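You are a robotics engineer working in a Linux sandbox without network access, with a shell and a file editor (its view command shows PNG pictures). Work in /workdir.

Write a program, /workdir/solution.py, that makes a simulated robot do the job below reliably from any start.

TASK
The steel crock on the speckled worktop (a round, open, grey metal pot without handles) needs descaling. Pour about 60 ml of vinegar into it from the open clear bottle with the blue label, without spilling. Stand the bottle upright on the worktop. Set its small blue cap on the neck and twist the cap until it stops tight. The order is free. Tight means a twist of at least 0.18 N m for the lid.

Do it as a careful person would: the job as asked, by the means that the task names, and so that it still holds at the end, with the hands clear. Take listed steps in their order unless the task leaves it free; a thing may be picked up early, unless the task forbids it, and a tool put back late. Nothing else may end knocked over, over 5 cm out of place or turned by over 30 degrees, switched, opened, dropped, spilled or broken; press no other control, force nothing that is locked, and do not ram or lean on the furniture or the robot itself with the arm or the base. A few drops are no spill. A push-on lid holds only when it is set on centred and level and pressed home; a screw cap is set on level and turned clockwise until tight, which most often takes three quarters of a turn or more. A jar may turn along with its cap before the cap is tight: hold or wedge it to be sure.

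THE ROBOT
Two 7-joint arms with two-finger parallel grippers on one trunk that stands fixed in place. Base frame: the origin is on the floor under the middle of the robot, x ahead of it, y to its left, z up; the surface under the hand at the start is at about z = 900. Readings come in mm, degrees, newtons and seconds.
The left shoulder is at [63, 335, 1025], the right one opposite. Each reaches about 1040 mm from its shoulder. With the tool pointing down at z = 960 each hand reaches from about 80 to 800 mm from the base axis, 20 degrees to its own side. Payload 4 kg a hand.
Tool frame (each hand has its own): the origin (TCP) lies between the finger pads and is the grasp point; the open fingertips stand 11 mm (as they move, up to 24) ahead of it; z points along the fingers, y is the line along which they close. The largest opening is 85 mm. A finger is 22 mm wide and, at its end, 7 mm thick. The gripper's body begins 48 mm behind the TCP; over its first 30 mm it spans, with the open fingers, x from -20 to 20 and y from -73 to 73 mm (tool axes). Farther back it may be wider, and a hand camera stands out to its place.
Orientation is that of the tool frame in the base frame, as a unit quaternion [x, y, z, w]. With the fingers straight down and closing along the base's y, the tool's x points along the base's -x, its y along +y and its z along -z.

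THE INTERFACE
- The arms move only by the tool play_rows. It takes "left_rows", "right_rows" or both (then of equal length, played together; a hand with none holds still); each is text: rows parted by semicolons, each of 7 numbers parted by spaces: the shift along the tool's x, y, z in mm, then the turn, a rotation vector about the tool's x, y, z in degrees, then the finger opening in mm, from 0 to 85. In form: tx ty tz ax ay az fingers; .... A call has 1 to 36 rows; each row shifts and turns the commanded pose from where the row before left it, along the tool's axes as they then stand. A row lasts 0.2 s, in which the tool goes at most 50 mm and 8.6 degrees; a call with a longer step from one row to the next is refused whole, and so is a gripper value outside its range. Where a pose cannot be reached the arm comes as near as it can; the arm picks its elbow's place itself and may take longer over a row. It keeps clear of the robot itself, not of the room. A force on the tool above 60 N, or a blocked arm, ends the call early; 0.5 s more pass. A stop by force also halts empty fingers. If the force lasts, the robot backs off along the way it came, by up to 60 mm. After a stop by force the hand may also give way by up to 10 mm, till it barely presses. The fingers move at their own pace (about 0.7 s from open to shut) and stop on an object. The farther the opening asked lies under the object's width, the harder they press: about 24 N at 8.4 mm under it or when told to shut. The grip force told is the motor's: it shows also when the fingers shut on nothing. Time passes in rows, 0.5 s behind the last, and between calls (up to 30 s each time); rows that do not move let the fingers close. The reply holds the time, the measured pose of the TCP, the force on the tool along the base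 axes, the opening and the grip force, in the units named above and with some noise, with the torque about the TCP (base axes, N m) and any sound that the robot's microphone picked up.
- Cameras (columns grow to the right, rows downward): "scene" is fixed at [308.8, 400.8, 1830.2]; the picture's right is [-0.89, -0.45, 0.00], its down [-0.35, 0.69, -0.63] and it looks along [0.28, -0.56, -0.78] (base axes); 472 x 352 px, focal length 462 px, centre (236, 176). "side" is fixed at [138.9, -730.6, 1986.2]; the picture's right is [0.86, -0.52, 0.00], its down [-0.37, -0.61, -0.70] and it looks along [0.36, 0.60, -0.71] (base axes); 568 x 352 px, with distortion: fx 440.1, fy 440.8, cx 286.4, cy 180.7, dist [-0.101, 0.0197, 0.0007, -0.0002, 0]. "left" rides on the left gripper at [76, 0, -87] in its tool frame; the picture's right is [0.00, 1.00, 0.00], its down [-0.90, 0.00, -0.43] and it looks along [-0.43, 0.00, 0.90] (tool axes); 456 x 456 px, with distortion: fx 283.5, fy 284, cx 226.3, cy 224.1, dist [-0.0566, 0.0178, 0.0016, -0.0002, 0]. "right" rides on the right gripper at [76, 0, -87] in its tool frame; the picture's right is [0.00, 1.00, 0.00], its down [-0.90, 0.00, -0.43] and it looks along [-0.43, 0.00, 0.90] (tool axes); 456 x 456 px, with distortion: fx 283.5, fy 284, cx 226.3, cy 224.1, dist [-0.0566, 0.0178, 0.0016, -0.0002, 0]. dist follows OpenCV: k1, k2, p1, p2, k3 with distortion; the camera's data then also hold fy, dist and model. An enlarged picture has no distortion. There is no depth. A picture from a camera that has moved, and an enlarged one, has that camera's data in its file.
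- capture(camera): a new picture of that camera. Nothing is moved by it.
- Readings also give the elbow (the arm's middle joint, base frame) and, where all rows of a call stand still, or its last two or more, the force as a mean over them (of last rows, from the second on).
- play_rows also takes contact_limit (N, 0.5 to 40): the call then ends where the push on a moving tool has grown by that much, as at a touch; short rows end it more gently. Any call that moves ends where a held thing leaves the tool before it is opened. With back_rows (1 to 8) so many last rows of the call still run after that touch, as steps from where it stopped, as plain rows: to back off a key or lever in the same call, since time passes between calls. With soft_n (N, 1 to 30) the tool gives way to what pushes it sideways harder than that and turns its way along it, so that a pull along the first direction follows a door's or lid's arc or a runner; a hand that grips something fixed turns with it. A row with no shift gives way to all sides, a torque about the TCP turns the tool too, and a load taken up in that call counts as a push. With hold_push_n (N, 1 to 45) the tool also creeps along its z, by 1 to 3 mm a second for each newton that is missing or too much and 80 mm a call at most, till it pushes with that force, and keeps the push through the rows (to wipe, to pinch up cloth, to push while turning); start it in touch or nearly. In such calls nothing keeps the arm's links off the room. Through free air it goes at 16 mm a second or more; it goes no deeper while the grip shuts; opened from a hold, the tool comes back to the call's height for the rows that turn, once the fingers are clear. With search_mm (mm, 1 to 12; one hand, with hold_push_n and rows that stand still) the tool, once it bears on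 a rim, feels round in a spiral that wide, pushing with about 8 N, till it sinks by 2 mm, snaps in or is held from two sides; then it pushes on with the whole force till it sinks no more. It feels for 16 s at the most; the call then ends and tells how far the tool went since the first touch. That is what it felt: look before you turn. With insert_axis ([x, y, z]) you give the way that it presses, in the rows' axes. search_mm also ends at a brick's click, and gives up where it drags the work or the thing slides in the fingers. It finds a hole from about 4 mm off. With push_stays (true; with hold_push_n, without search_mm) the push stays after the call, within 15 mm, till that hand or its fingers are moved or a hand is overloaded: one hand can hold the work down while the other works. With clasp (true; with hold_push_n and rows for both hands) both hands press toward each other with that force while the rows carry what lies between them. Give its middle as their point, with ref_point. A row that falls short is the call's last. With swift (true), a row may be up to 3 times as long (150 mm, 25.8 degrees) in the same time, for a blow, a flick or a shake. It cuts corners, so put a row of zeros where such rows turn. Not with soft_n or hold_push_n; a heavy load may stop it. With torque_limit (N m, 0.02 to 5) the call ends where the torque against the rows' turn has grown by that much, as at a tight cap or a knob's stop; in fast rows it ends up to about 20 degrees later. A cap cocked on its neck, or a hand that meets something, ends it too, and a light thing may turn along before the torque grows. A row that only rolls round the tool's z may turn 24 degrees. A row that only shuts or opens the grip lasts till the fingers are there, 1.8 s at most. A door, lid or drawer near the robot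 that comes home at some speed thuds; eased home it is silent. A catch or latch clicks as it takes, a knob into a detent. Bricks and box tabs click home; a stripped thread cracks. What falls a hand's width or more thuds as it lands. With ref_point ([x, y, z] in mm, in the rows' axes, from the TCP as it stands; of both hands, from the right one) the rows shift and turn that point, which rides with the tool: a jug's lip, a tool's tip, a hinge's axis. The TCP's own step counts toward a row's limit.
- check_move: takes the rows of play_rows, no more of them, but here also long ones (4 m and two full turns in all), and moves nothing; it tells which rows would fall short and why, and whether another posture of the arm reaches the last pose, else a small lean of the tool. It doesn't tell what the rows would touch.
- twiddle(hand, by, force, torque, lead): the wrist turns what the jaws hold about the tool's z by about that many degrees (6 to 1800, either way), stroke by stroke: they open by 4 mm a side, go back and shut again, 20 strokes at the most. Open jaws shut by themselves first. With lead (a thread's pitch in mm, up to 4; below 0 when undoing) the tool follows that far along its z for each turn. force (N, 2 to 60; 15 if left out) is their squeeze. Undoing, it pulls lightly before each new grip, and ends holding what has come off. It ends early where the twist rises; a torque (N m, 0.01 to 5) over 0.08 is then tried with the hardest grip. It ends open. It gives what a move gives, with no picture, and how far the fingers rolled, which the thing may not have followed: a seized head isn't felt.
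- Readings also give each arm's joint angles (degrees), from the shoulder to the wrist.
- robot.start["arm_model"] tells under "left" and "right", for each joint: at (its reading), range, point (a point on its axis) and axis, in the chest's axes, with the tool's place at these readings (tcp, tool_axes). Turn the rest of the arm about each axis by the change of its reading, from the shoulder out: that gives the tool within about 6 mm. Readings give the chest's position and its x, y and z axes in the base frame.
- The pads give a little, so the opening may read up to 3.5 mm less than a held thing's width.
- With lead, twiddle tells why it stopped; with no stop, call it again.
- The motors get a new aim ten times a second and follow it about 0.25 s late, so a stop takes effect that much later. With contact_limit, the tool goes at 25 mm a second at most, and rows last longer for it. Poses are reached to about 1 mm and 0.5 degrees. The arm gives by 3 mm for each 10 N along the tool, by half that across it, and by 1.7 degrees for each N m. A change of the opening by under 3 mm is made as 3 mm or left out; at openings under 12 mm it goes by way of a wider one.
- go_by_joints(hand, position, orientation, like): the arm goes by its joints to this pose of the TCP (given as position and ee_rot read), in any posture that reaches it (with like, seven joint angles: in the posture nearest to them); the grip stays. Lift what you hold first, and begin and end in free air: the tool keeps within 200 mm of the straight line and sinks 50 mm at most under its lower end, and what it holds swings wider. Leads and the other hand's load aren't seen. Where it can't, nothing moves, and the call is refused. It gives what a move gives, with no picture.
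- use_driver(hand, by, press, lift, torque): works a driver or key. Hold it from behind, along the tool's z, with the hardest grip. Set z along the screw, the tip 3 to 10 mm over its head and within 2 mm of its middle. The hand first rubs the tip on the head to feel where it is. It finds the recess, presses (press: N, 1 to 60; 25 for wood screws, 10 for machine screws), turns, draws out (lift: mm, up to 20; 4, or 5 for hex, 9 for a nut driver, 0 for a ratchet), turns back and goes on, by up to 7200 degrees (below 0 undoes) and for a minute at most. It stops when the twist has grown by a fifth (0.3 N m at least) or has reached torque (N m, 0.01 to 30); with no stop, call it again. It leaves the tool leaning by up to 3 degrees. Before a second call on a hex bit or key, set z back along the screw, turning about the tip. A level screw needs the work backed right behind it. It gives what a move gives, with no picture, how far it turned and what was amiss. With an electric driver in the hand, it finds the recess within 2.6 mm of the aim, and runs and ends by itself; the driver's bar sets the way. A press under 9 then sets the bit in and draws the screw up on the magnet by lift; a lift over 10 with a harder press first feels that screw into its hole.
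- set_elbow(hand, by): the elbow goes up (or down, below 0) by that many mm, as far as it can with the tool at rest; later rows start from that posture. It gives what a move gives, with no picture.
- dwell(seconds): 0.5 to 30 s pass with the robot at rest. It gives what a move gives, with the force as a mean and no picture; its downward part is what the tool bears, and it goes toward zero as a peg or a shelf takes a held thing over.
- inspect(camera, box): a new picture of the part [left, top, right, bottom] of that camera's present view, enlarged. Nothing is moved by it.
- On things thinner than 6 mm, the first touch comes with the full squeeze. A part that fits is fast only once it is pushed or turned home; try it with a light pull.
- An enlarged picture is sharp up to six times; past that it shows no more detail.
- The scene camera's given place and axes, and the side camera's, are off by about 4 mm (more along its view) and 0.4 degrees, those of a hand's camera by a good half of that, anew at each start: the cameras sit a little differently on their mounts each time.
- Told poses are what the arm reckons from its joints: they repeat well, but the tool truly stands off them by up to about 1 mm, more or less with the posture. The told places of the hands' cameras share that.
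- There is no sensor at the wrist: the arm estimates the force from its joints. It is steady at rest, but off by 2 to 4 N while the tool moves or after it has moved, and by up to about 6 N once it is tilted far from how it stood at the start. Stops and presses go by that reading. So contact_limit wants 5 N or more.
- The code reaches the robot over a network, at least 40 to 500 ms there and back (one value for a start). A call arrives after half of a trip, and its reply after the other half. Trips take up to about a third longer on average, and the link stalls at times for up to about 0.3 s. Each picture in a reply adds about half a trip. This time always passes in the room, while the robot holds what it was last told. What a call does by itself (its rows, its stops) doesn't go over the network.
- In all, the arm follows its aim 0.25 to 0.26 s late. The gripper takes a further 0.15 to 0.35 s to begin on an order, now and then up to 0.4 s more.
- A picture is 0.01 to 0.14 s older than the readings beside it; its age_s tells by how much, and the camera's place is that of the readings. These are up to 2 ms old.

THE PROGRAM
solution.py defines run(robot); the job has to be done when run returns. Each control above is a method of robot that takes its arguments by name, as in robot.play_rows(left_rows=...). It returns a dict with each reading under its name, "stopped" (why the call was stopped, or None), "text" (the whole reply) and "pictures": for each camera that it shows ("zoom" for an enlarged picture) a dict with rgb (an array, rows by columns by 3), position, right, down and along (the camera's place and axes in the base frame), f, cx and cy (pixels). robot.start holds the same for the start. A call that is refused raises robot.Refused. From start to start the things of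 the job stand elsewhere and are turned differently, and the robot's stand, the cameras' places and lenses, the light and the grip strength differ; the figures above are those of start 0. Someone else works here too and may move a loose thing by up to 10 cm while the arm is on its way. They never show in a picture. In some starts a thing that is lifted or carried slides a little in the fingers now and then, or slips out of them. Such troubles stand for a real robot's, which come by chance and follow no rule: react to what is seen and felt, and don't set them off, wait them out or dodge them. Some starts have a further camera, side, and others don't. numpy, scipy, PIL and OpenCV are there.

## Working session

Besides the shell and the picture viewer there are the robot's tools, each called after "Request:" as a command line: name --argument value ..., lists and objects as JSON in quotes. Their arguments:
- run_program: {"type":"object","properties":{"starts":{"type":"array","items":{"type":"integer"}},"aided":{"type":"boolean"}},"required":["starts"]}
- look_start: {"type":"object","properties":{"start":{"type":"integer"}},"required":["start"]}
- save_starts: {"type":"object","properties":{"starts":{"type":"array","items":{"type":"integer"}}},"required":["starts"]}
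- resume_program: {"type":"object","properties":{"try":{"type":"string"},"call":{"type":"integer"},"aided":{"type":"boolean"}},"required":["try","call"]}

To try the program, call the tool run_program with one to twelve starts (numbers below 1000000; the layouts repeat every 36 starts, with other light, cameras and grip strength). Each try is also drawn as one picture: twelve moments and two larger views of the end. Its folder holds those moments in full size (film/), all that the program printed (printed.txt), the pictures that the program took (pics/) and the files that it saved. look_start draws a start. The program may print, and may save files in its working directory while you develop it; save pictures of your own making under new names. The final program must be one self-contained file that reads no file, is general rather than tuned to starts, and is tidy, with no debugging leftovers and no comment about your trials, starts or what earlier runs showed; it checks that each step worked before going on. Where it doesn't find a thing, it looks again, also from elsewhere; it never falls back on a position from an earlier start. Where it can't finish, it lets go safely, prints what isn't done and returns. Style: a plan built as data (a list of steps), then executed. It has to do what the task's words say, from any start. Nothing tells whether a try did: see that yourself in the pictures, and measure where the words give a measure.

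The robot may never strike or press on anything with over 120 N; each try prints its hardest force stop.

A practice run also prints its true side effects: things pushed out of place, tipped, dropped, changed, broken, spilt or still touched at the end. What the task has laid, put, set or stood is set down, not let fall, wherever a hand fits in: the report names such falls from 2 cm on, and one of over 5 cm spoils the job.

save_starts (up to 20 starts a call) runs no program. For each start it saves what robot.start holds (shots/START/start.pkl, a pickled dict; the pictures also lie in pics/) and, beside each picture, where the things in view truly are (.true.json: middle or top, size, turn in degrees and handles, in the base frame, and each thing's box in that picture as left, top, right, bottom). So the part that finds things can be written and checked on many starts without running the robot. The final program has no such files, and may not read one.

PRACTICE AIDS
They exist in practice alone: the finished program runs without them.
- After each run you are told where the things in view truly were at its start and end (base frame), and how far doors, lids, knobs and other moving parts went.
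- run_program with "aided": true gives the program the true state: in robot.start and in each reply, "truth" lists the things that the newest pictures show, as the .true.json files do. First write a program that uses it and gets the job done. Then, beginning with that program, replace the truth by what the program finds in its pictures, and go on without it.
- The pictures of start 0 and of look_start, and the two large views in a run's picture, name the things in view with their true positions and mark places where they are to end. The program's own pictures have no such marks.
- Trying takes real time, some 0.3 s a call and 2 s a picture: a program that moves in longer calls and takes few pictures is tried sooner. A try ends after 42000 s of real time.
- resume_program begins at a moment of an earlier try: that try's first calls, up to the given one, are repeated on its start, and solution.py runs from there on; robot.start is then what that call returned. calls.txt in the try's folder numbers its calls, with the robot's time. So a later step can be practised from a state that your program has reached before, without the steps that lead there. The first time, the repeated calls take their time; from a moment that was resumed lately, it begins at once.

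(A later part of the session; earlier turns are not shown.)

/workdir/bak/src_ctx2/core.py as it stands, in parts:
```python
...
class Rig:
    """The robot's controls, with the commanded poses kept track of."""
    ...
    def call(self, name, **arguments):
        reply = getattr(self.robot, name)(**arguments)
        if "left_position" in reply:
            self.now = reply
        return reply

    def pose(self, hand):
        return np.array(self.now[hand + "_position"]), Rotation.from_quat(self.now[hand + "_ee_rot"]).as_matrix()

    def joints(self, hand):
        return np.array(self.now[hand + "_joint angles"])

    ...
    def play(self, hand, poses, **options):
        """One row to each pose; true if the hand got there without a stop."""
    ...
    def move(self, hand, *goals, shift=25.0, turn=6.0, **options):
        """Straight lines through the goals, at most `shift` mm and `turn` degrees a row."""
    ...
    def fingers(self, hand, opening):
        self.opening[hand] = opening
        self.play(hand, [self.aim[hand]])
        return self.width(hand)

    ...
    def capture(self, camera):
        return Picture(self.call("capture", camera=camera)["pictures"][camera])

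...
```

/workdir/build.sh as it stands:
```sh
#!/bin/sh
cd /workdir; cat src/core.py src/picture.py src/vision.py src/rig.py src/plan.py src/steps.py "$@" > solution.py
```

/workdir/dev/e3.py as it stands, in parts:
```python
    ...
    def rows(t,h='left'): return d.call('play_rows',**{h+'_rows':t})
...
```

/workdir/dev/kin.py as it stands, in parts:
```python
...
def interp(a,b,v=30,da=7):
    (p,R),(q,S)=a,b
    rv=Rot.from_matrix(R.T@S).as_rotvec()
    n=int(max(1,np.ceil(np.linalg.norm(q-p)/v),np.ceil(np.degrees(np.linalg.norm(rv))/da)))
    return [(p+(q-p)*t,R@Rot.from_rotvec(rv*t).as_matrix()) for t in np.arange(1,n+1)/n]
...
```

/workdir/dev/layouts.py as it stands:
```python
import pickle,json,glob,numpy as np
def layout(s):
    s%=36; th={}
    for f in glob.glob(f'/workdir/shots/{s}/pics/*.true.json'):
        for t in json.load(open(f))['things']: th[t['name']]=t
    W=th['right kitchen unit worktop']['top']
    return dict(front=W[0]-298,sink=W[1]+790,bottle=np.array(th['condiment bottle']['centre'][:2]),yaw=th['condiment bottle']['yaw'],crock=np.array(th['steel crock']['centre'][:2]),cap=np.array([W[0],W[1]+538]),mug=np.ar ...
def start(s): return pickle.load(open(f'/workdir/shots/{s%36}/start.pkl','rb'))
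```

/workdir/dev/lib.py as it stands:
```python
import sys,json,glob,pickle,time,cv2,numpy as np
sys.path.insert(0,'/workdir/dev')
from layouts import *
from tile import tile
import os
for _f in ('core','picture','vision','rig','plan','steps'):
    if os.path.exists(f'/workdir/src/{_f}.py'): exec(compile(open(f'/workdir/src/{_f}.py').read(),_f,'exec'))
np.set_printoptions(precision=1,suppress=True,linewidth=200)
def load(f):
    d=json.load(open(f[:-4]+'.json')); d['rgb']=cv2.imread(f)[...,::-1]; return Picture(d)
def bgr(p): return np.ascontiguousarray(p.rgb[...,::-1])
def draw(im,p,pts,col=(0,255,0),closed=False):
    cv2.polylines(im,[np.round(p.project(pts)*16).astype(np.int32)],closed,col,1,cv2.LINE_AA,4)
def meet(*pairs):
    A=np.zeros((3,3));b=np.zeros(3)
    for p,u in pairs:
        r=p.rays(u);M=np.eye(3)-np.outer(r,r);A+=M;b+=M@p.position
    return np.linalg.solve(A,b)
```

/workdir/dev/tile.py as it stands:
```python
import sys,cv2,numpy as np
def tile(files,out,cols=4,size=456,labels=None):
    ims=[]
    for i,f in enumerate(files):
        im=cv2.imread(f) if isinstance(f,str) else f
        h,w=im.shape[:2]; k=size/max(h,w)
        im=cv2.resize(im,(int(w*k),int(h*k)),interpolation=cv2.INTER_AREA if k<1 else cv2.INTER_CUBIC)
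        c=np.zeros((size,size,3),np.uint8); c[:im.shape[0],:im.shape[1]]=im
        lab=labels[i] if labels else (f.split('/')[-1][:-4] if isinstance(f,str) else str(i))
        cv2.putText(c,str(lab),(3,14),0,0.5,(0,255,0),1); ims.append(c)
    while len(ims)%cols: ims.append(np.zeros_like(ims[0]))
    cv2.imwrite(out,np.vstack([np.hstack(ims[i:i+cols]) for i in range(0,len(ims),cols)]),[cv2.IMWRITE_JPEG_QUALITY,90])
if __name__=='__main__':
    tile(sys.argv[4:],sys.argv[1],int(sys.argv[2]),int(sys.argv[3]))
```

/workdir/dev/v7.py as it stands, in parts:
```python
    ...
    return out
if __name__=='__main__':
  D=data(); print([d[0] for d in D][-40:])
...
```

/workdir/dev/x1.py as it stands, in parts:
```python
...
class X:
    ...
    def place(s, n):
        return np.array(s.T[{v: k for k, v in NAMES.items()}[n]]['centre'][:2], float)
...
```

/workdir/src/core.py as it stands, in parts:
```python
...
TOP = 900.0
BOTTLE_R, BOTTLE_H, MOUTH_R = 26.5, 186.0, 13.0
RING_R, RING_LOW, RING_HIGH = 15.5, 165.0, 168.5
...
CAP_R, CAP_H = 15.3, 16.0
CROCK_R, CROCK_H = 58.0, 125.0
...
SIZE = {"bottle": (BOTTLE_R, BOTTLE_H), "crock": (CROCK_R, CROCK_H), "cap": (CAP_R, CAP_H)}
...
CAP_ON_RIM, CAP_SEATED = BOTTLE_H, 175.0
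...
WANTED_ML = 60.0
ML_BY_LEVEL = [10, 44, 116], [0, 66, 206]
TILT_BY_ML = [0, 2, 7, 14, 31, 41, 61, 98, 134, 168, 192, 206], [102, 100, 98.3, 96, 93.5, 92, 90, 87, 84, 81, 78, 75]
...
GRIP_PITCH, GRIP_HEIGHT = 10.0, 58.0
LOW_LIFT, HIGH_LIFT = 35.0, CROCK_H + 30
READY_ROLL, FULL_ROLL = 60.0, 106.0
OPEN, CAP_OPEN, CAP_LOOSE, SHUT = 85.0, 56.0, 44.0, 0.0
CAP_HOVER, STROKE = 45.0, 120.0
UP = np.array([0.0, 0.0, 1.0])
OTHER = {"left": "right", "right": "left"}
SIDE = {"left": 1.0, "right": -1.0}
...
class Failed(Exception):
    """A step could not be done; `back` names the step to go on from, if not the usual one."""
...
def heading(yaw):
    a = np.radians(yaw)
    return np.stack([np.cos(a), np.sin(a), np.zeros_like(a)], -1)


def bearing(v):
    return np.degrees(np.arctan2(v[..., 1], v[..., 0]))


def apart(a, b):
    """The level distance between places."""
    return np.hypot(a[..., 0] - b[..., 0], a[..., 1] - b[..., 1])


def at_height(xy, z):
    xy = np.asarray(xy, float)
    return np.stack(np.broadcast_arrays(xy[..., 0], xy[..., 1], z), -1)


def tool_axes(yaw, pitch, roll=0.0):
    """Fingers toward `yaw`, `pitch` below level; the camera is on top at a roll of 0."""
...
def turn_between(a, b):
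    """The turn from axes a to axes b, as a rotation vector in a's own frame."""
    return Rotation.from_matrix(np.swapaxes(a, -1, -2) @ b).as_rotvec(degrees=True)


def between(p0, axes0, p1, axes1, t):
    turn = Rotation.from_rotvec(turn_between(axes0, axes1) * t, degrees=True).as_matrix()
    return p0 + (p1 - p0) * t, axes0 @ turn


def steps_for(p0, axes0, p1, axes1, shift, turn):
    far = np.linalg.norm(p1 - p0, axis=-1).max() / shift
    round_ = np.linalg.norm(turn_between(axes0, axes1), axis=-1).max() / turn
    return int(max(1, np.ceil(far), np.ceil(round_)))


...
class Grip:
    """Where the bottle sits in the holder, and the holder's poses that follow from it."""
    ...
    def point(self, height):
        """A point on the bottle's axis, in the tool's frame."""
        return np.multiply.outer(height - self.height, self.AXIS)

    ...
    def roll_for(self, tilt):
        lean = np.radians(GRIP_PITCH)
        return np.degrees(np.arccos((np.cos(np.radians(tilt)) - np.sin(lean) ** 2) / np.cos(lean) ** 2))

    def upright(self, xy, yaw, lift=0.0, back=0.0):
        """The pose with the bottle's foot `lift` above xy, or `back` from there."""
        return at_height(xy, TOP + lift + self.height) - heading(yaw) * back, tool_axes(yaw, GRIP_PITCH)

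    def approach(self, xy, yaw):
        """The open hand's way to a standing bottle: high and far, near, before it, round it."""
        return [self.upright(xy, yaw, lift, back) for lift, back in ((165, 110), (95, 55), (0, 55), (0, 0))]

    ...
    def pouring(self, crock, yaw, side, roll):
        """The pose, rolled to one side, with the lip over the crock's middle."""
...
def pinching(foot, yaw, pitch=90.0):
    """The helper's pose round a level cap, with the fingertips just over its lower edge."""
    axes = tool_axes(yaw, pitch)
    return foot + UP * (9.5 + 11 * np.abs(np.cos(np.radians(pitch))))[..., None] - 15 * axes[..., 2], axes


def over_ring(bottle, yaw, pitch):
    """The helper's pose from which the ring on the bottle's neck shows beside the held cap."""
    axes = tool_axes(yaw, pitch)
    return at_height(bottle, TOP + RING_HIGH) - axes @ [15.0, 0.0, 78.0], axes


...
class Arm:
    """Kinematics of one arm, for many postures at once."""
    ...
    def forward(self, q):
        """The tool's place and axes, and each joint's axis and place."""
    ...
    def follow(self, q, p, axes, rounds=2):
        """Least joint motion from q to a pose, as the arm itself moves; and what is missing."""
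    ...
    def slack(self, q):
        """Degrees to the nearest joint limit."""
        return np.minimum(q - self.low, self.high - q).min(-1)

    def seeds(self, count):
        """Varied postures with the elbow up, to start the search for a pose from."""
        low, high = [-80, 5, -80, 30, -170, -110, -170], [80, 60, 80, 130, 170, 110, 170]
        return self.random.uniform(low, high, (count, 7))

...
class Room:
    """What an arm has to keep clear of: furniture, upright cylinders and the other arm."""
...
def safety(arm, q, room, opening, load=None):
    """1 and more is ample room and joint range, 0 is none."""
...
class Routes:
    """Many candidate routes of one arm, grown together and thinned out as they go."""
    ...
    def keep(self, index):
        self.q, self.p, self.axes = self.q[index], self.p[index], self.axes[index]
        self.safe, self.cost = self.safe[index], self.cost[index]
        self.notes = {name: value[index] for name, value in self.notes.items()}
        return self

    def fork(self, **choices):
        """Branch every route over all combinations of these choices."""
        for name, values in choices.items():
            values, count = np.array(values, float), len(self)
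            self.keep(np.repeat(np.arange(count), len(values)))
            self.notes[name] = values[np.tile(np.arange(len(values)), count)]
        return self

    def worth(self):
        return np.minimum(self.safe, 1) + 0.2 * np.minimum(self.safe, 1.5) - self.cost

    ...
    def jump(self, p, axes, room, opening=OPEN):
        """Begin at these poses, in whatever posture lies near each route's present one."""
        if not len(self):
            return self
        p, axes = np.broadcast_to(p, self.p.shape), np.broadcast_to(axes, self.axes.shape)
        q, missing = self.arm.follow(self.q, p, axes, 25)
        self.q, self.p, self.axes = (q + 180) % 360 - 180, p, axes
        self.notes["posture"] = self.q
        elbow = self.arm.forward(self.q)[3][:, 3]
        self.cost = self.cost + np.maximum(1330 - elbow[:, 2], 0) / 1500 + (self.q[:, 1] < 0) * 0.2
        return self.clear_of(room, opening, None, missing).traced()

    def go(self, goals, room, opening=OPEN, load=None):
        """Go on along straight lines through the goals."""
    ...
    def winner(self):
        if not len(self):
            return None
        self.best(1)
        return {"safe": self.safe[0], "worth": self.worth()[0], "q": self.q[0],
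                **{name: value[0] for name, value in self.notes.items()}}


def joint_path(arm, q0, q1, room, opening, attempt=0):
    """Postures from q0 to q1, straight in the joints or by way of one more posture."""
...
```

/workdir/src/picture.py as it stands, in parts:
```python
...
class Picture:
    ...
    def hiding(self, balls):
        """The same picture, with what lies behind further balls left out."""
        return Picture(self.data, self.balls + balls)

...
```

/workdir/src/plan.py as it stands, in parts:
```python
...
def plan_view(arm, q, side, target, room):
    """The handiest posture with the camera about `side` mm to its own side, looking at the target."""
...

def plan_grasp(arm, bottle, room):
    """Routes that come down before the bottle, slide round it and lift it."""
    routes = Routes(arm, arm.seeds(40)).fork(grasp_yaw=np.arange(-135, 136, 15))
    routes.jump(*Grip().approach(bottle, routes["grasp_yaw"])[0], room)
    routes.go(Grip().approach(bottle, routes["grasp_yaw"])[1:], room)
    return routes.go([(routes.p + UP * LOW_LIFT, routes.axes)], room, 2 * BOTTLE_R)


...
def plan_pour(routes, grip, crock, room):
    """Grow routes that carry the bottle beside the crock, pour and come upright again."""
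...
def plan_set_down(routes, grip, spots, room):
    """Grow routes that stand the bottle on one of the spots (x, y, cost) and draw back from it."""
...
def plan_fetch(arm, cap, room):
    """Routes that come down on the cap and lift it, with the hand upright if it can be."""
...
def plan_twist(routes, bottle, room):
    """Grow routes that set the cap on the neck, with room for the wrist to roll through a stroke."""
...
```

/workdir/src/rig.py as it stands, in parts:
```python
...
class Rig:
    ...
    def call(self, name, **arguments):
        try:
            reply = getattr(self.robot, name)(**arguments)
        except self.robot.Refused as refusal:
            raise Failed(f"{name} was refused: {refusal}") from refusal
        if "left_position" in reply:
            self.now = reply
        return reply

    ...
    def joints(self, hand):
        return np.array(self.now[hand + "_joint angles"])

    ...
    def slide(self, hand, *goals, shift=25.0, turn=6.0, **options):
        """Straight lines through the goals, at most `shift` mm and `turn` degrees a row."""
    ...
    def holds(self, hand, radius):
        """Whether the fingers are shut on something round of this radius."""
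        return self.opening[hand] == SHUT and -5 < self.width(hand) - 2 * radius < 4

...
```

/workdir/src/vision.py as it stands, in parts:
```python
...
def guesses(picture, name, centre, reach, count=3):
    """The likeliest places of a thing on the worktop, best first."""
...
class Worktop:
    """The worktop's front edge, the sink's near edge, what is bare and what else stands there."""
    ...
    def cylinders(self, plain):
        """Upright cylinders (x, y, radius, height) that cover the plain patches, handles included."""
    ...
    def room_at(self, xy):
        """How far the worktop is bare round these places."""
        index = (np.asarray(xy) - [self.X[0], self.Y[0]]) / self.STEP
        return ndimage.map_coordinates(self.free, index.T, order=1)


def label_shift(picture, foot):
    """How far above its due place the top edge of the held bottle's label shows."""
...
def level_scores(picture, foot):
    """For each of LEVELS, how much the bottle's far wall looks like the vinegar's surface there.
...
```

```bash
cd /workdir; python3 - <<'EOF'
s=open('src/plan.py').read()
s=s.replace('''def plan_grasp(arm, bottle, room):
    """Routes that come down before the bottle, slide round it and lift it."""
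    routes = Routes(arm, arm.seeds(40)).fork(grasp_yaw=np.arange(-135, 136, 15))
    routes.jump(*Grip().approach(bottle, routes["grasp_yaw"])[0], room)
    routes.go(Grip().approach(bottle, routes["grasp_yaw"])[1:], room)
    return routes.go([(routes.p + UP * LOW_LIFT, routes.axes)], room, 2 * BOTTLE_R)
''','''def plan_grasp(arm, bottle, room, room_without_bottle):
    """Routes that come down before the bottle, slide round it and lift it."""
    routes = Routes(arm, arm.seeds(40)).fork(grasp_yaw=np.arange(-135, 136, 15))
    routes.jump(*Grip().approach(bottle, routes["grasp_yaw"])[0], room)
    routes.go(Grip().approach(bottle, routes["grasp_yaw"])[1:-1], room)
    return routes.go([Grip().upright(bottle, routes["grasp_yaw"], lift) for lift in (0, LOW_LIFT)], room_without_bottle)
''')
open('src/plan.py','w').write(s)
EOF
cat > src/steps.py <<'EOF'


# ---------------------------------------------------------------- what is known of the room

Looks = namedtuple("Looks", "height radius sure again")


class Scene:
    """Where the things stand, and the ways to look for them."""

    # A close-up's middle and radius; the score that finds a thing, and the one that confirms it.
    LOOKS = {"bottle": Looks(115, 110, 0.55, 0.45), "crock": Looks(115, 130, 0.6, 0.33), "cap": Looks(9, 55, 0.65, 0.4)}
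    # Which camera, how far to its own side, and the x and y that it looks at.
    SURVEY = [("right", 520, 430, -520), ("left", 60, 430, 60), ("right", 330, 430, -330),
              ("left", 170, 720, 170), ("right", 170, 720, -170)]

    def __init__(self, rig):
        self.rig, self.worktop = rig, None
        self.place, self.missing = {}, set(SIZE)

    def room(self, hand, without=(), avoid=None, floor=TOP):
        """What this hand has to keep clear of; `avoid` are balls that stand for the other arm."""
        front, sink, clutter = (self.worktop.front, self.worktop.sink, self.worktop.clutter) if self.worktop else (270, 150, [])
        things = [(*foot[:2], SIZE[name][0] + 8 * (name == "crock"), SIZE[name][1])
                  for name, foot in self.place.items() if name not in without]
        return Room(front, sink, things + clutter, avoid or self.rig.balls(OTHER[hand]), floor)

    def balls(self, *names):
        """Balls that cover these things."""
        cover = {"bottle": {15: 34, 45: 34, 75: 34, 110: 32, 140: 26, 170: 22}, "crock": {15: 70, 60: 70, 110: 70}, "cap": {8: 24}}
        return [(self.place[name] + np.outer(list(cover[name]), UP), np.array(list(cover[name].values())))
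                for name in names if name in self.place]

    def candidates(self, hand, name, picture):
        """Where a thing may be: where it last was, then wherever the whole picture suggests."""
        if name not in self.missing:
            yield self.place[name]
        picture = (picture or self.rig.capture(hand)).hiding(self.balls("bottle") if name == "cap" else [])
        yield from (foot for foot, score in guesses(picture, name, (600, -100), (330, 600), 2) if score > 0.2)

    def sight(self, hand, name, picture=None):
        """Whether this hand's camera shows the thing from where it is; its place is kept."""
        looks, confirmed = self.LOOKS[name], False
        for guess in self.candidates(hand, name, picture):
            close_up = self.rig.close_up(hand, guess + UP * looks.height, looks.radius)
            for foot, score in guesses(close_up, name, guess, (24, 24), 1):
                if score > looks.sure:
                    self.place[name] = foot
                    self.missing.discard(name)
                    return True
                confirmed |= name not in self.missing and score > looks.again and apart(foot, self.place[name]) < 20
        return confirmed

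    def swing(self, hand, q):
        return self.rig.swing(hand, q, self.room(hand, floor=TOP + BOTTLE_H))

    def look_from(self, hand, side, target, avoid=None):
        room = self.room(hand, avoid=avoid, floor=TOP + BOTTLE_H)
        view = plan_view(self.rig.arm[hand], self.rig.joints(hand), side, target, room)
        return view is not None and self.swing(hand, view["posture"])

    def survey(self):
        """Look over the whole worktop for the things, its edges and whatever else stands on it."""
        pictures = []
        for hand, *view in [(hand,) for hand in SIDE] + self.SURVEY:
            if not view or self.look_from(hand, view[0], at_height(view[1:], TOP)):
                pictures.append(self.rig.capture(hand))
                for name in SIZE:
                    if name in self.missing:
                        self.sight(hand, name, pictures[-1])
        return pictures

    def search(self, name, hands, avoid=None):
        """Look for a thing from other places until it shows."""
        for side in 330, 520, 130:
            for hand in hands:
                targets = [(720, SIDE[hand] * side / 2), (450, SIDE[hand] * side * 0.8)]
                for target in [self.place[name]] if name in self.place else targets:
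                    if self.look_from(hand, side, at_height(target, TOP + 60), avoid) and self.sight(hand, name):
                        return True
        self.missing.add(name)
        return False

    def spots(self, also=()):
        """Bare places on the worktop, well inside its edges, that the bottle could stand on."""
        spots = at_height([(self.worktop.front + x, y) for x in range(65, 300, 40) for y in range(-480, 300, 50)], TOP)
        spots = np.vstack([spots, *also])
        bare = self.worktop.room_at(spots[:, :2]) > 50
        for name, foot in self.place.items():
            bare &= name == "bottle" or apart(spots, foot) > SIZE[name][0] + 70
        return spots[bare]


# ---------------------------------------------------------------- the job

class Job:
    """The steps of the job, and the state that they share."""

    def __init__(self, robot):
        self.rig = Rig(robot)
        self.scene = Scene(self.rig)
        self.holder, self.helper = SIDE
        self.mishaps = Counter()
        self.way_out = {hand: [] for hand in SIDE}
        self.grip = self.label = self.stood_at = None
        self.levels, self.to_keep, self.poured = [], None, False
        self.cap_route = self.cap_held = self.cap_bias = None
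        self.seated = False

    # -- both hands

    def withdraw(self, hand):
        """Open the hand and take it back the way that it came."""
        way, self.way_out[hand] = self.way_out[hand], []
        if way:
            self.rig.fingers(hand, OPEN if hand == self.holder else CAP_OPEN)
            self.rig.slide(hand, *way, shift=18)

    def free_hands(self):
        """Put down what the hands hold and take them clear."""
        if self.cap_held is not None and self.rig.holds(self.helper, CAP_R):
            self.put_cap_back()
        self.cap_held = None
        self.withdraw(self.helper)
        if self.grip and self.rig.holds(self.holder, BOTTLE_R):
            self.put_bottle_down()
        self.grip = None
        self.withdraw(self.holder)

    def find_things(self):
        scene = self.scene
        self.free_hands()
        if not scene.worktop:
            pictures = scene.survey()
            scene.worktop = Worktop([picture.hiding(scene.balls(*SIZE)) for picture in pictures])
        for name in SIZE:
            if name in scene.missing and not scene.search(name, SIDE) and name != "cap":
                raise Failed(f"the {name} is not to be seen")

    # -- the bottle

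    def held(self):
        """The holder's routes, beginning where it is now."""
        return Routes(self.rig.arm[self.holder], self.rig.joints(self.holder))

    def swept(self, hand, route):
        """Balls that cover an arm now and along a route."""
        centres, radii = self.rig.arm[hand].balls(np.vstack([route["trace"], self.rig.joints(hand)]), OPEN)
        return centres.reshape(-1, 3), np.tile(radii, len(centres)) + 30

    def choose_holder(self):
        """The route of the hand that can best take the bottle and pour."""
        scene, options = self.scene, []
        for hand in SIDE:
            shoulder = self.rig.arm[OTHER[hand]].point[:2], np.full(2, 70.0)
            room, free = scene.room(hand, avoid=shoulder), scene.room(hand, ["bottle"], shoulder)
            routes = plan_grasp(self.rig.arm[hand], scene.place["bottle"], room, free).best(40)
            route = (routes if self.poured else plan_pour(routes, Grip(), scene.place["crock"], free)).winner()
            if route:
                options.append((route["worth"] - 0.3 * self.mishaps[hand], hand, route))
        if not options:
            raise Failed("neither hand has a free way to take the bottle and pour")
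        _, self.holder, route = max(options, key=lambda option: option[0])
        self.helper = OTHER[self.holder]
        return route

    def look_at_bottle(self, planned):
        if not self.scene.sight(self.holder, "bottle"):
            self.scene.missing.add("bottle")
            raise Failed("the bottle is not where it was")
        if apart(self.scene.place["bottle"], planned) > 20:
            raise Failed("the bottle stands elsewhere now")

    def close_on_bottle(self, yaw):
        """From before the standing bottle: look again, slide round it and shut the fingers."""
        rig, hand, planned = self.rig, self.holder, self.scene.place["bottle"]
        far, near, *_ = Grip().approach(planned, yaw)
        self.way_out[hand] = [far]
        rig.move(hand, near)
        self.look_at_bottle(planned)
        far, near, before, round_it = Grip().approach(self.scene.place["bottle"], yaw)
        self.way_out[hand] = [before, near, far]
        rig.move(hand, before, round_it, shift=15)
        rig.fingers(hand, SHUT)
        if not rig.holds(hand, BOTTLE_R):
            raise Failed("the fingers did not shut on the bottle")

    def check_grip(self):
        """Follow a slide of the upright bottle by its label, and note what shows of its level."""
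        p, axes = self.rig.pose(self.holder)
        foot = p + axes @ Grip().point(0.0)
        picture = self.rig.close_up(self.holder, foot + UP * 90, 43)
        shift, score = label_shift(picture, foot)
        if score > 0.25:
            self.label = shift if self.label is None else self.label
            self.grip = Grip(GRIP_HEIGHT + self.label - shift)
        self.levels.append(level_scores(picture, foot + UP * (shift if score > 0.25 else 0)))
        if not -8 < self.grip.height - GRIP_HEIGHT < 18:
            raise Failed("the bottle slid in the fingers")

    def carry(self, *goals, shift=15, turn=4):
        """Move the held bottle, keeping track of it even if it is lost on the way."""
        try:
            self.rig.move(self.holder, *goals, shift=shift, turn=turn)
        finally:
            p, axes = self.rig.pose(self.holder)
            self.scene.place["bottle"] = at_height(p, TOP)
            way = Grip().approach(p, bearing(axes[:, 2]))[-2::-1]
            self.way_out[self.holder] = [(at_height(point, max(point[2], p[2])), level) for point, level in way]
        if not self.rig.holds(self.holder, BOTTLE_R):
            raise Failed("the bottle slipped out of the fingers")

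    def take_bottle(self):
        rig, scene = self.rig, self.scene
        route, planned = self.choose_holder(), scene.place["bottle"]
        swept, crock = self.swept(self.holder, route), scene.place["crock"] + UP * CROCK_H
        rig.fingers(self.holder, OPEN)
        if not (any(scene.look_from(self.helper, side, crock, swept) for side in (500, 330, 600))
                and scene.swing(self.holder, route["posture"])):
            self.mishaps[self.holder] += 1
            raise Failed("there is no free way to the bottle")
        self.look_at_bottle(planned)
        self.close_on_bottle(route["grasp_yaw"])
        self.grip, self.label, self.stood_at = Grip(), None, scene.place["bottle"]
        self.check_grip()
        self.carry(self.grip.upright(self.stood_at, route["grasp_yaw"], LOW_LIFT), shift=8)
        self.check_grip()

    def volume(self):
        """The ml in the bottle by the pictures taken since the last pour, and how clearly they show it."""
        scores = np.mean(self.levels, 0)
        return np.interp(LEVELS[np.argmax(scores)], *ML_BY_LEVEL), scores.max()

    def crock_stays(self, planned, route):
        scene = self.scene
        if not (scene.sight(self.helper, "crock") or scene.search("crock", [self.helper], self.swept(self.holder, route))):
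            raise Failed("the crock is not to be seen")
        return apart(scene.place["crock"], planned) < 20

    def tip_over_crock(self, extra_tilt):
        """Carry the bottle to the crock and tilt it; false if the crock turns out to stand elsewhere."""
        crock, room = self.scene.place["crock"], self.scene.room(self.holder, ["bottle"])
        route = plan_pour(self.held(), self.grip, crock, room).winner()
        if not route:
            raise Failed("there is no free way to pour with this grip")
        yaw, side = route["yaw"], route["side"]
        beside = self.grip.beside(crock, yaw, side)
        start, end = self.grip.carry(*self.rig.pose(self.holder), beside, yaw, route["lift"])
        legs = steps_for(*start, *end, 150, 180)
        for leg in range(legs):
            if not self.crock_stays(crock, route):
                return False
            self.carry(between(*start, *end, leg / legs), between(*start, *end, (leg + 1) / legs))
        self.check_grip()
        if self.to_keep is None:
            self.to_keep = self.volume()[0] - WANTED_ML
        last = min(self.grip.roll_for(np.interp(self.to_keep, *TILT_BY_ML) + extra_tilt), FULL_ROLL)
        first = self.grip.roll_for(np.interp(self.to_keep + WANTED_ML, *TILT_BY_ML) - 6)

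        def rolled(start, end):
            return [self.grip.pouring(self.scene.place["crock"], yaw, side, roll) for roll in np.linspace(start, end, 4)]

        try:
            self.carry(rolled(READY_ROLL, first)[0])
            if not self.crock_stays(crock, route):
                return False
            self.carry(*rolled(READY_ROLL, first), turn=2.5)
            self.carry(*rolled(first, last), turn=0.6)
            self.rig.call("dwell", seconds=8)
            self.carry(*rolled(last, READY_ROLL))
        finally:
            self.carry(self.grip.upright(beside, yaw, LOW_LIFT))
        return True

    def pour(self):
        if self.poured:
            return
        for extra_tilt in 0.0, 1.5, 3.0:
            if not any(self.tip_over_crock(extra_tilt) for _ in range(4)):
                raise Failed("the crock does not stay in one place")
            self.levels, self.poured = [], True
            self.rig.call("dwell", seconds=1)
            self.check_grip()
            left, clear = self.volume()
            self.poured = clear < 0.25 or left < self.to_keep + 12
            if self.poured:
                return
        raise Failed("too little has left the bottle")

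    def set_down(self, route):
        """Carry the bottle to the route's spot, lower it until the worktop bears it, and let go."""
        rig, hand, spot, yaw = self.rig, self.holder, at_height(route["spot"], TOP), route["yaw"]
        self.carry(*self.grip.carry(*rig.pose(hand), spot, yaw, route["lift"]), self.grip.upright(spot, yaw, LOW_LIFT))
        heights = [rig.pose(hand)[0][2]]
        while len(heights) < 3 or heights[-2] - heights[-1] > 3:
            if not rig.slide(hand, self.grip.upright(spot, yaw, -25), shift=2, contact_limit=6):
                raise Failed("nothing bears the bottle")
            heights.append(rig.pose(hand)[0][2])
            if heights[-1] < TOP + self.grip.height + 3:
                break
        self.grip = None
        far, near, before, _ = Grip().approach(spot, yaw)
        self.way_out[hand] = [before, near, far]
        rig.fingers(hand, OPEN)

    def put_bottle_down(self):
        """Stand the bottle on the nearest bare place."""
        here = self.scene.place["bottle"]
        spots = np.vstack([self.scene.spots([here]), self.stood_at])
        spots[:, 2] = apart(spots, here) / 150
        route = plan_set_down(self.held(), self.grip, spots, self.scene.room(self.holder, ["bottle"])).winner()
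        yaw = bearing(self.rig.pose(self.holder)[1][:, 2])
        self.set_down(route or {"spot": here if self.scene.worktop.room_at([here[:2]]) > 30 else self.stood_at,
                                "yaw": yaw, "lift": LOW_LIFT})

    def plan_cap(self, bottle, holding):
        """The helper's route with the cap, while the holder, in this posture, steadies the bottle."""
        centres, radii = self.rig.arm[self.holder].balls(holding, 2 * BOTTLE_R)
        room = self.scene.room(self.helper, ["bottle", "cap"], (centres[0], radii))
        room.cylinders.append((*bottle[:2], BOTTLE_R, BOTTLE_H))
        routes = plan_fetch(self.rig.arm[self.helper], self.scene.place["cap"], room).best(60)
        wrist = len(Arm.LINKS) + 2
        room = self.scene.room(self.helper, ["bottle", "cap"], (centres[0, :wrist], radii[:wrist]))
        return plan_twist(routes, bottle, room).winner()

    def stand_bottle(self):
        """Stand the bottle where the helper can reach both the cap and the neck."""
        scene = self.scene
        scene.sight(self.helper, "cap")
        self.check_grip()
        spots = np.vstack([scene.spots(), self.stood_at])
        reach = apart(spots, self.rig.arm[self.helper].point[0])
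        spots[:, 2] = np.maximum(reach - 480, 0) / 300 + apart(spots, scene.place["bottle"]) / 2000
        routes = plan_set_down(self.held(), self.grip, spots, scene.room(self.holder, ["bottle"]))
        options = []
        while len(routes) and len(options) < 10 and not any(safe > 0.7 for safe, _ in options):
            route = routes.winner()
            with_cap = self.plan_cap(route["spot"], route["holding"]) if "cap" in scene.place else route
            options.append((min(with_cap["safe"], route["safe"]) if with_cap else 0, route))
            routes.keep(apart(routes["spot"], route["spot"]) + np.abs(routes["yaw"] - route["yaw"]) > 60)
        if not options:
            self.mishaps[self.holder] += 1
            raise Failed("there is no free way to a place for the bottle")
        self.set_down(max(options, key=lambda option: option[0])[1])

    def steady_bottle(self):
        yaw = bearing(self.rig.pose(self.holder)[1][:, 2])
        self.rig.move(self.holder, self.way_out[self.holder][0], shift=15)
        self.close_on_bottle(yaw)

    # -- the cap

    def cap_in_hand(self):
        """Where the held cap shows in the helper's frame."""
        p, axes = self.rig.pose(self.helper)
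        foot = p + axes @ self.cap_held
        foot, score = fit(self.rig.close_up(self.helper, foot + UP * 9, 36), "cap", foot, (8, 8, 8), 2)
        return axes.T @ (foot - p)

    def check_cap(self):
        if not self.rig.holds(self.helper, CAP_R):
            self.cap_held = None
            raise Failed("the cap is not in the fingers")

    def look_at_cap(self, planned):
        if not self.scene.sight(self.helper, "cap"):
            self.scene.missing.add("cap")
            raise Failed("the cap is not where it was")
        if apart(self.scene.place["cap"], planned) > 20:
            raise Failed("the cap lies elsewhere now")
        return self.scene.place["cap"]

    def take_cap(self):
        rig, scene, hand = self.rig, self.scene, self.helper
        if self.seated or self.cap_held is not None and rig.holds(hand, CAP_R):
            return
        self.withdraw(hand)
        if "cap" in scene.missing and not scene.search("cap", [hand]):
            raise Failed("the cap is not to be seen", "find the things")
        planned = scene.place["cap"]
        route = self.cap_route = self.plan_cap(scene.place["bottle"], rig.joints(self.holder))
        if not route:
            self.mishaps[self.holder] += 1
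            raise Failed("there is no free way with the cap", "find the things")
        rig.fingers(hand, CAP_OPEN)
        if not scene.swing(hand, route["posture"]):
            raise Failed("there is no free way to the cap")
        p, axes = pinching(self.look_at_cap(planned), route["yaw"], route["pitch"])
        self.way_out[hand] = [(p + UP * CAP_HOVER, axes), (route["above"], axes)]
        rig.move(hand, (p + UP * CAP_HOVER, axes), shift=20)
        cap = self.look_at_cap(planned)
        p, axes = pinching(cap, route["yaw"], route["pitch"])
        rig.move(hand, (p + UP * 22, axes), shift=10)
        rig.slide(hand, (p, axes), shift=4, contact_limit=8)
        rig.fingers(hand, SHUT)
        self.check_cap()
        p, axes = rig.pose(hand)
        cap = fit(rig.close_up(hand, cap + UP * 9, 36), "cap", cap, (8, 8, 0), 2)[0]
        self.cap_held = axes.T @ (cap - p)
        self.cap_bias = self.cap_in_hand() - self.cap_held
        rig.move(hand, self.way_out[hand][0], shift=8)
        self.check_cap()
        self.way_out[hand] = self.way_out[hand][1:]
        rig.move(hand, *self.way_out[hand], shift=15)
        self.check_cap()

    def put_cap_back(self):
        rig, hand, route = self.rig, self.helper, self.cap_route
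        p, axes = pinching(self.scene.place["cap"], route["yaw"], route["pitch"])
        rig.slide(hand, *self.way_out[hand], (route["above"], axes), (p + UP * 20, axes), shift=15)
        rig.slide(hand, (p - UP * 3, axes), shift=2, contact_limit=6)
        self.way_out[hand] = [(p + UP * CAP_HOVER, axes), (route["above"], axes)]

    def seat_cap(self):
        """Line the cap up with the ring on the neck, and let it feel its way down onto the thread."""
        rig, hand, route, bottle = self.rig, self.helper, self.cap_route, self.scene.place["bottle"]
        if self.seated:
            return
        over, axes = over_ring(bottle, route["neck_yaw"], route["pitch"])
        p, now = rig.pose(hand)
        self.way_out[hand] = [(over, axes)]
        rig.move(hand, (at_height(p, over[2]), now), (over, axes), shift=15)
        self.check_cap()
        self.cap_held = self.cap_in_hand() - self.cap_bias
        neck, score = fit(rig.close_up(hand, bottle + UP * RING_HIGH, 45), "bottle", bottle, (16, 16, 0), 2)
        neck = neck if score > 0.3 else bottle
        neck = neck + heading(120.0 * self.mishaps["seat"]) * 3 * (self.mishaps["seat"] > 0)
        rig.move(hand, *[(at_height(neck, TOP + CAP_ON_RIM + gap) - axes @ self.cap_held, axes) for gap in (20, 7)], shift=8)
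        rig.play(hand, [rig.pose(hand)] * 2, hold_push_n=6, search_mm=4, insert_axis=(axes.T @ -UP).tolist())
        self.check_cap()
        self.cap_held = self.cap_in_hand() - self.cap_bias
        p, axes = rig.pose(hand)
        if (p + axes @ self.cap_held)[2] > TOP + (CAP_ON_RIM + CAP_SEATED) / 2:
            self.mishaps["seat"] += 1
            raise Failed("the cap did not sink onto the neck")
        self.seated, self.cap_held = True, None
        self.scene.place.pop("cap")

    def cap_on_neck(self, hand):
        """Where the cap shows on the neck."""
        foot = self.scene.place["bottle"] + UP * CAP_SEATED
        foot, score = fit(self.rig.close_up(hand, foot + UP * 9, 45), "cap", foot, (14, 14, 0), 2)
        if score < 0.35:
            self.seated = False
            self.scene.missing.add("cap")
            raise Failed("the cap is not on the neck", "take the cap")
        return foot

    def find_cap_axis(self):
        """Look at the cap from both ends of a stroke, so that the camera's own error drops out."""
        rig, hand, yaw = self.rig, self.helper, self.cap_route["neck_yaw"]
        rig.fingers(hand, CAP_OPEN)
        p, axes = rig.pose(hand)
        rig.move(hand, (at_height(p, TOP + CAP_SEATED + 40), axes), shift=8)
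        seen = []
        for turn in 0, STROKE:
            rig.move(hand, pinching(self.scene.place["bottle"] + UP * (CAP_SEATED + 15), yaw + turn), turn=8)
            seen.append(self.cap_on_neck(hand))
        return (seen[0] + seen[1]) / 2 + np.cross(UP, seen[1] - seen[0]) / (2 * np.tan(np.radians(STROKE / 2)))

    def stroke(self, foot, by, pace, torque):
        """Grip the cap anew and turn it clockwise; gives the angle, and whether the twist ended it."""
        rig, hand, yaw = self.rig, self.helper, self.cap_route["neck_yaw"] + STROKE
        rig.fingers(hand, CAP_LOOSE)
        rig.move(hand, pinching(foot, yaw), shift=8, turn=8)
        rig.fingers(hand, SHUT)
        if not rig.holds(hand, CAP_R):
            raise Failed("the fingers did not shut on the cap")
        p, axes = rig.pose(hand)
        poses = [(p, tool_axes(yaw - angle, 90.0)) for angle in np.arange(pace, by + 1, pace)]
        stopped = rig.play(hand, poses, hold_push_n=4, torque_limit=torque)
        return turn_between(axes, rig.pose(hand)[1])[2], "torque" in (stopped or "")

    def tighten_cap(self):
        """Turn until the twist stops the wrist, and stops it again at once with a fresh grip."""
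        foot, turned, was_stopped = self.find_cap_axis(), 0.0, False
        for _ in range(9):
            angle, stopped = self.stroke(foot, STROKE, 8, 0.35)
            turned += angle
            if stopped and was_stopped and angle < 30:
                break
            was_stopped = stopped
        else:
            raise Failed("the cap turns without getting tight")
        self.stroke(foot, 12, 1.5, 0.5)

    def let_go(self):
        self.withdraw(self.helper)
        self.withdraw(self.holder)
        self.scene.look_from(self.helper, 330, self.scene.place["bottle"] + UP * BOTTLE_H)
        self.cap_on_neck(self.holder)


Step = namedtuple("Step", "name do tries back")

PLAN = [
    Step("find the things", Job.find_things, 2, "find the things"),
    Step("take the bottle", Job.take_bottle, 8, "find the things"),
    Step("pour 60 ml into the crock", Job.pour, 5, "find the things"),
    Step("stand the bottle on the worktop", Job.stand_bottle, 5, "find the things"),
    Step("steady the bottle", Job.steady_bottle, 3, "find the things"),
    Step("take the cap", Job.take_cap, 8, "take the cap"),
    Step("set the cap on the neck", Job.seat_cap, 6, "take the cap"),
    Step("twist the cap tight", Job.tighten_cap, 3, "twist the cap tight"),
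    Step("let go", Job.let_go, 1, "let go"),
]


def run(robot):
    job, names, failures = Job(robot), [step.name for step in PLAN], Counter()
    index = reached = 0
    while index < len(PLAN):
        step = PLAN[index]
        try:
            step.do(job)
            index += 1
            reached = max(reached, index)
        except Failed as failure:
            print(f"{step.name}: {failure}")
            failures[step.name] += 1
            if failures[step.name] >= step.tries:
                break
            index = names.index(failure.back or step.back)
    else:
        print("Done.")
        return
    try:
        job.free_hands()
    except Failed as failure:
        print(f"letting go: {failure}")
    print("Not done:", "; ".join(names[reached:]))
EOF
python3 - <<'EOF'
s=open('/workdir/src/core.py').read()
s=s.replace('''        if not len(self):
            return None
        self.best(1)
        return {"safe": self.safe[0], "worth": self.worth()[0], "q": self.q[0],
                **{name: value[0] for name, value in self.notes.items()}}
''','''        """The best route's notes, or None."""
        if not len(self):
            return None
        best = np.argmax(self.worth())
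        return {"safe": self.safe[best], "worth": self.worth()[best], **{name: value[best] for name, value in self.notes.items()}}
''')
open('/workdir/src/core.py','w').write(s)
EOF
```

```text
(no output)
```

```bash
cd /workdir/dev; cat > mock.py <<'EOF'
import os; os.environ['OMP_NUM_THREADS']='1'; os.environ['OPENBLAS_NUM_THREADS']='1'
import lib
from lib import *
class Mock:
    class Refused(Exception): pass
    def __init__(s,n,jig=0):
        s.start=start(n); s.L=L=layout(n); s.arm={h:Arm(s.start,h) for h in SIDE}
        s.q={h:np.array(s.start[h+'_joint angles']) for h in SIDE}; s.w={h:85. for h in SIDE}
        s.T={k:at_height(L[k],TOP) for k in SIZE}; s.held={}; s.turned=0; s.calls=0; s.slack=99; s.hops=0; s.short=0; s.sat=False
        if jig:
            rng=np.random.default_rng(n+1000*jig)
            for k in SIZE:
                for _ in range(100):
                    t=s.T[k]+heading(rng.uniform(0,360))*rng.uniform(30,100)
                    if L['front']+SIZE[k][0]+5<t[0]<L['front']+560-SIZE[k][0] and t[1]<L['sink']+30-SIZE[k][0] and all(apart(t,s.T[o])>SIZE[k][0]+SIZE[o][0]+45 for o in SIZE if o!=k) and (L['mug'] is None or apart(t,L['mug'])>130) and apart(t,L['plate'])>180: s.T[k]=t; break
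        s.T0=dict(s.T)
    def pose(s,h): return [v[0] for v in s.arm[h].forward(s.q[h])[:2]]
    def reply(s,stopped=None):
        s.calls+=1; r={'stopped':stopped}
        for h in SIDE:
            p,A=s.pose(h); r.update({h+'_position':p,h+'_ee_rot':Rotation.from_matrix(A).as_quat(),h+'_width':s.w[h],h+'_joint angles':s.q[h]})
        return r
    def dwell(s,seconds): return s.reply()
    def capture(s,camera): return {'pictures':{camera:s.start['pictures'][camera]}}
    def inspect(s,camera,box): return {'pictures':{'zoom':s.start['pictures'][camera]}}
    def go_by_joints(s,hand,position,orientation,like): s.q[hand]=np.array(like); s.hops+=1; return s.reply()
    def play_rows(s,contact_limit=None,search_mm=None,torque_limit=None,hold_push_n=None,insert_axis=None,**k):
        (h,rows),=k.items(); h=h[:-5]; rows=[np.array(r.split(),float) for r in rows.split(';')]; p,A=s.pose(h)
        if search_mm: rows=[np.r_[np.array(insert_axis)*18,0,0,0,0]]; s.sat=True
        for r in rows:
            assert np.linalg.norm(r[:3])<50 and (np.linalg.norm(r[3:6])<8.6),r
            if torque_limit:
                if s.turned>270: return s.reply('torque')
                s.turned+=r[5]
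            p=p+A@r[:3]; A=A@Rotation.from_rotvec(r[3:6],degrees=True).as_matrix()
            q,miss=s.arm[h].follow(s.q[h][None],p[None],A[None],4); s.q[h]=np.clip(q[0],s.arm[h].low,s.arm[h].high); s.slack=min(s.slack,s.arm[h].slack(q)[0]); s.short=max(s.short,miss[0])
            if h in s.held:
                n,loc=s.held[h]; s.T[n]=p+A@loc
                if r[6]>0: del s.held[h]
                if contact_limit and s.T[n][2]<TOP: return s.reply('force')
            if r[6]==0 and h not in s.held:
                s.w[h]=0
                for n,z in (('bottle',58),('cap',25)):
                    if np.linalg.norm(s.T[n]+UP*z-p)<15: s.held[h]=(n,A.T@(s.T[n]-p)); s.w[h]=SIZE[n][0]*2
            elif r[6]>0: s.w[h]=r[6]
        return s.reply()
def trial(n,jig=0,verbose=False):
    m=Mock(n,jig); L=m.L; out=[]
    class W:
        front,sink=L['front'],L['sink']; clutter=[(*L['plate'],115,95)]+([(*L['mug'],80,95)] if L['mug'] is not None else [])
        def __init__(s,p): pass
        def room_at(s,xy):
            xy=np.array(xy); d=[xy[:,0]-s.front,s.sink-xy[:,1]]+[apart(xy,np.array(c))-c[2]+25 for c in s.clutter]+[apart(xy,m.T0[k])-SIZE[k][0]-10 for k in SIZE]
            return np.min(d,0)
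    def sight(self,hand,name,picture=None): self.place[name]=at_height(m.T[name],TOP); self.missing.discard(name); return True
    lib.Worktop=W; Scene.sight=sight; lib.label_shift=lambda p,f:(0.,1.); lib.level_scores=lambda p,f:(LEVELS==44)*0.2
    lib.fit=lambda p,name,foot,reach,step:(m.T[name].copy(),1.)
    lib.print=lambda *a:out.append(' '.join(map(str,a)))
    win=Routes.winner
    def winner(self):
        w=win(self)
        if w: info.append(w)
        return w
    info=[]; Routes.winner=winner; jobs=[]; init=Job.__init__
    def ini(self,r): init(self,r); jobs.append(self)
    Job.__init__=ini; lf=Scene.look_from
    def look(self,hand,side,*a):
        ok=lf(self,hand,side,*a)
        if not ok: out.append(f'noview {hand} {side}')
        return ok
    Scene.look_from=look
    t=time.time()
    try: run(m)
    finally: Routes.winner=win; Job.__init__=init; Scene.look_from=lf
    j=jobs[0]; c=j.cap_route; pour=[w for w in info if 'side' in w and 'grasp_yaw' not in w]
    print(n,jig,j.holder[0],'pour',[('%.2f'%w['safe'],int(w['lift'])) for w in pour],'spot',m.T['bottle'][:2].round(),c and 'cap %.2f pitch %d'%(c['safe'],c['pitch']),'slack %.0f short %.1f calls %d hops %d %.0fs'%(m.slack,m.short,m.calls,m.hops,time.time()-t),out,flush=True)
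if __name__=='__main__':
    jig=int(sys.argv[1])
    for n in map(int,sys.argv[2:]): trial(n,jig)
EOF
timeout 550 python3 mock.py 0 0 5 10
```

```text
0 0 l pour [('0.73', 35)] spot [ 510. -167.] cap 1.39 pitch 90 slack 16 short 0.0 calls 86 hops 26 12s ['noview right 520', 'Done.']
5 0 l pour [('0.73', 35)] spot [ 467. -280.] cap 0.86 pitch 114 slack 17 short 0.0 calls 78 hops 20 13s ['noview right 520', 'Done.']
10 0 l pour [('0.73', 35)] spot [ 487. -130.] cap 1.25 pitch 102 slack 15 short 0.0 calls 79 hops 20 12s ['noview right 520', 'Done.']
```

```bash
cd /workdir/dev; cat > t7.py <<'EOF'
from mock import *
m=Mock(0); rig=Rig(m); sc=Scene(rig)
room=sc.room('right',floor=TOP+BOTTLE_H)
for side,t in ((520,(430,-520)),(450,(430,-520)),(330,(430,-330))):
    v=plan_view(rig.arm['right'],rig.joints('right'),side,at_height(t,TOP),room)
    print(v and (v['safe'],v['eye'],v['roll'],v['posture']))
    if v: print(joint_path(rig.arm['right'],rig.joints('right'),v['posture'],room,85))
print(rig.joints('right'), safety(rig.arm['right'],rig.joints('right'),room,85))
EOF
python3 t7.py
```

```text
(np.float64(1.5), array([ 325., -520., 1320.,    0.]), np.float64(0.0), array([ 145.1,   13.2, -157.5,   92.1,  -15.4,   86.7,   56.5]))
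None
(np.float64(1.5), array([ 400. , -450. , 1320. ,    0.1]), np.float64(0.0), array([ 79.5,  29.2, 125.8,  84.8, -16.1,  92.6, -24.4]))
[array([ 46.3,   2.8,  18.7,  76.3,  -2. ,  72.7, 112.7]), array([65.1,  4.9, 37.9, 81.7, -3.9, 36.7, 73.4]), array([ 72.3,  17.1,  81.9,  83.3, -10. ,  64.6,  24.5]), array([ 79.5,  29.2, 125.8,  84.8, -16.1,  92.6, -24.4])]
(np.float64(1.0534369624372686), array([ 325. , -260. , 1320. ,    0.2]), np.float64(180.0), array([ 16.9,   1.6,  10. ,  69.1,   4. , 104.5, 140.5]))
[array([ 20.8,   4.2,  15.9,  67.1,   1.6,  77.5, 154.7]), array([ 16.9,   1.6,  10. ,  69.1,   4. , 104.5, 140.5])]Traceback (most recent call last):
  File "/workdir/dev/t7.py", line 8, in <module>
    print(rig.joints('right'), safety(rig.arm['right'],rig.joints('right'),room,85))
                               ~~~~~~^^^^^^^^^^^^^^^^^^^^^^^^^^^^^^^^^^^^^^^^^^^^^^
  File "core", line 297, in safety
    return _wrapreduction(a, np.minimum, 'min', axis, None, out,
                          keepdims=keepdims, initial=initial, where=where)
    return ufunc.reduce(obj, axis, dtype, out, **passkwargs)
           ~~~~~~~~~~~~^^^^^^^^^^^^^^^^^^^^^^^^^^^^^^^^^^^^^
ValueError: setting an array element with a sequence. The requested array has an inhomogeneous shape after 1 dimensions. The detected shape was (3,) + inhomogeneous part.
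```

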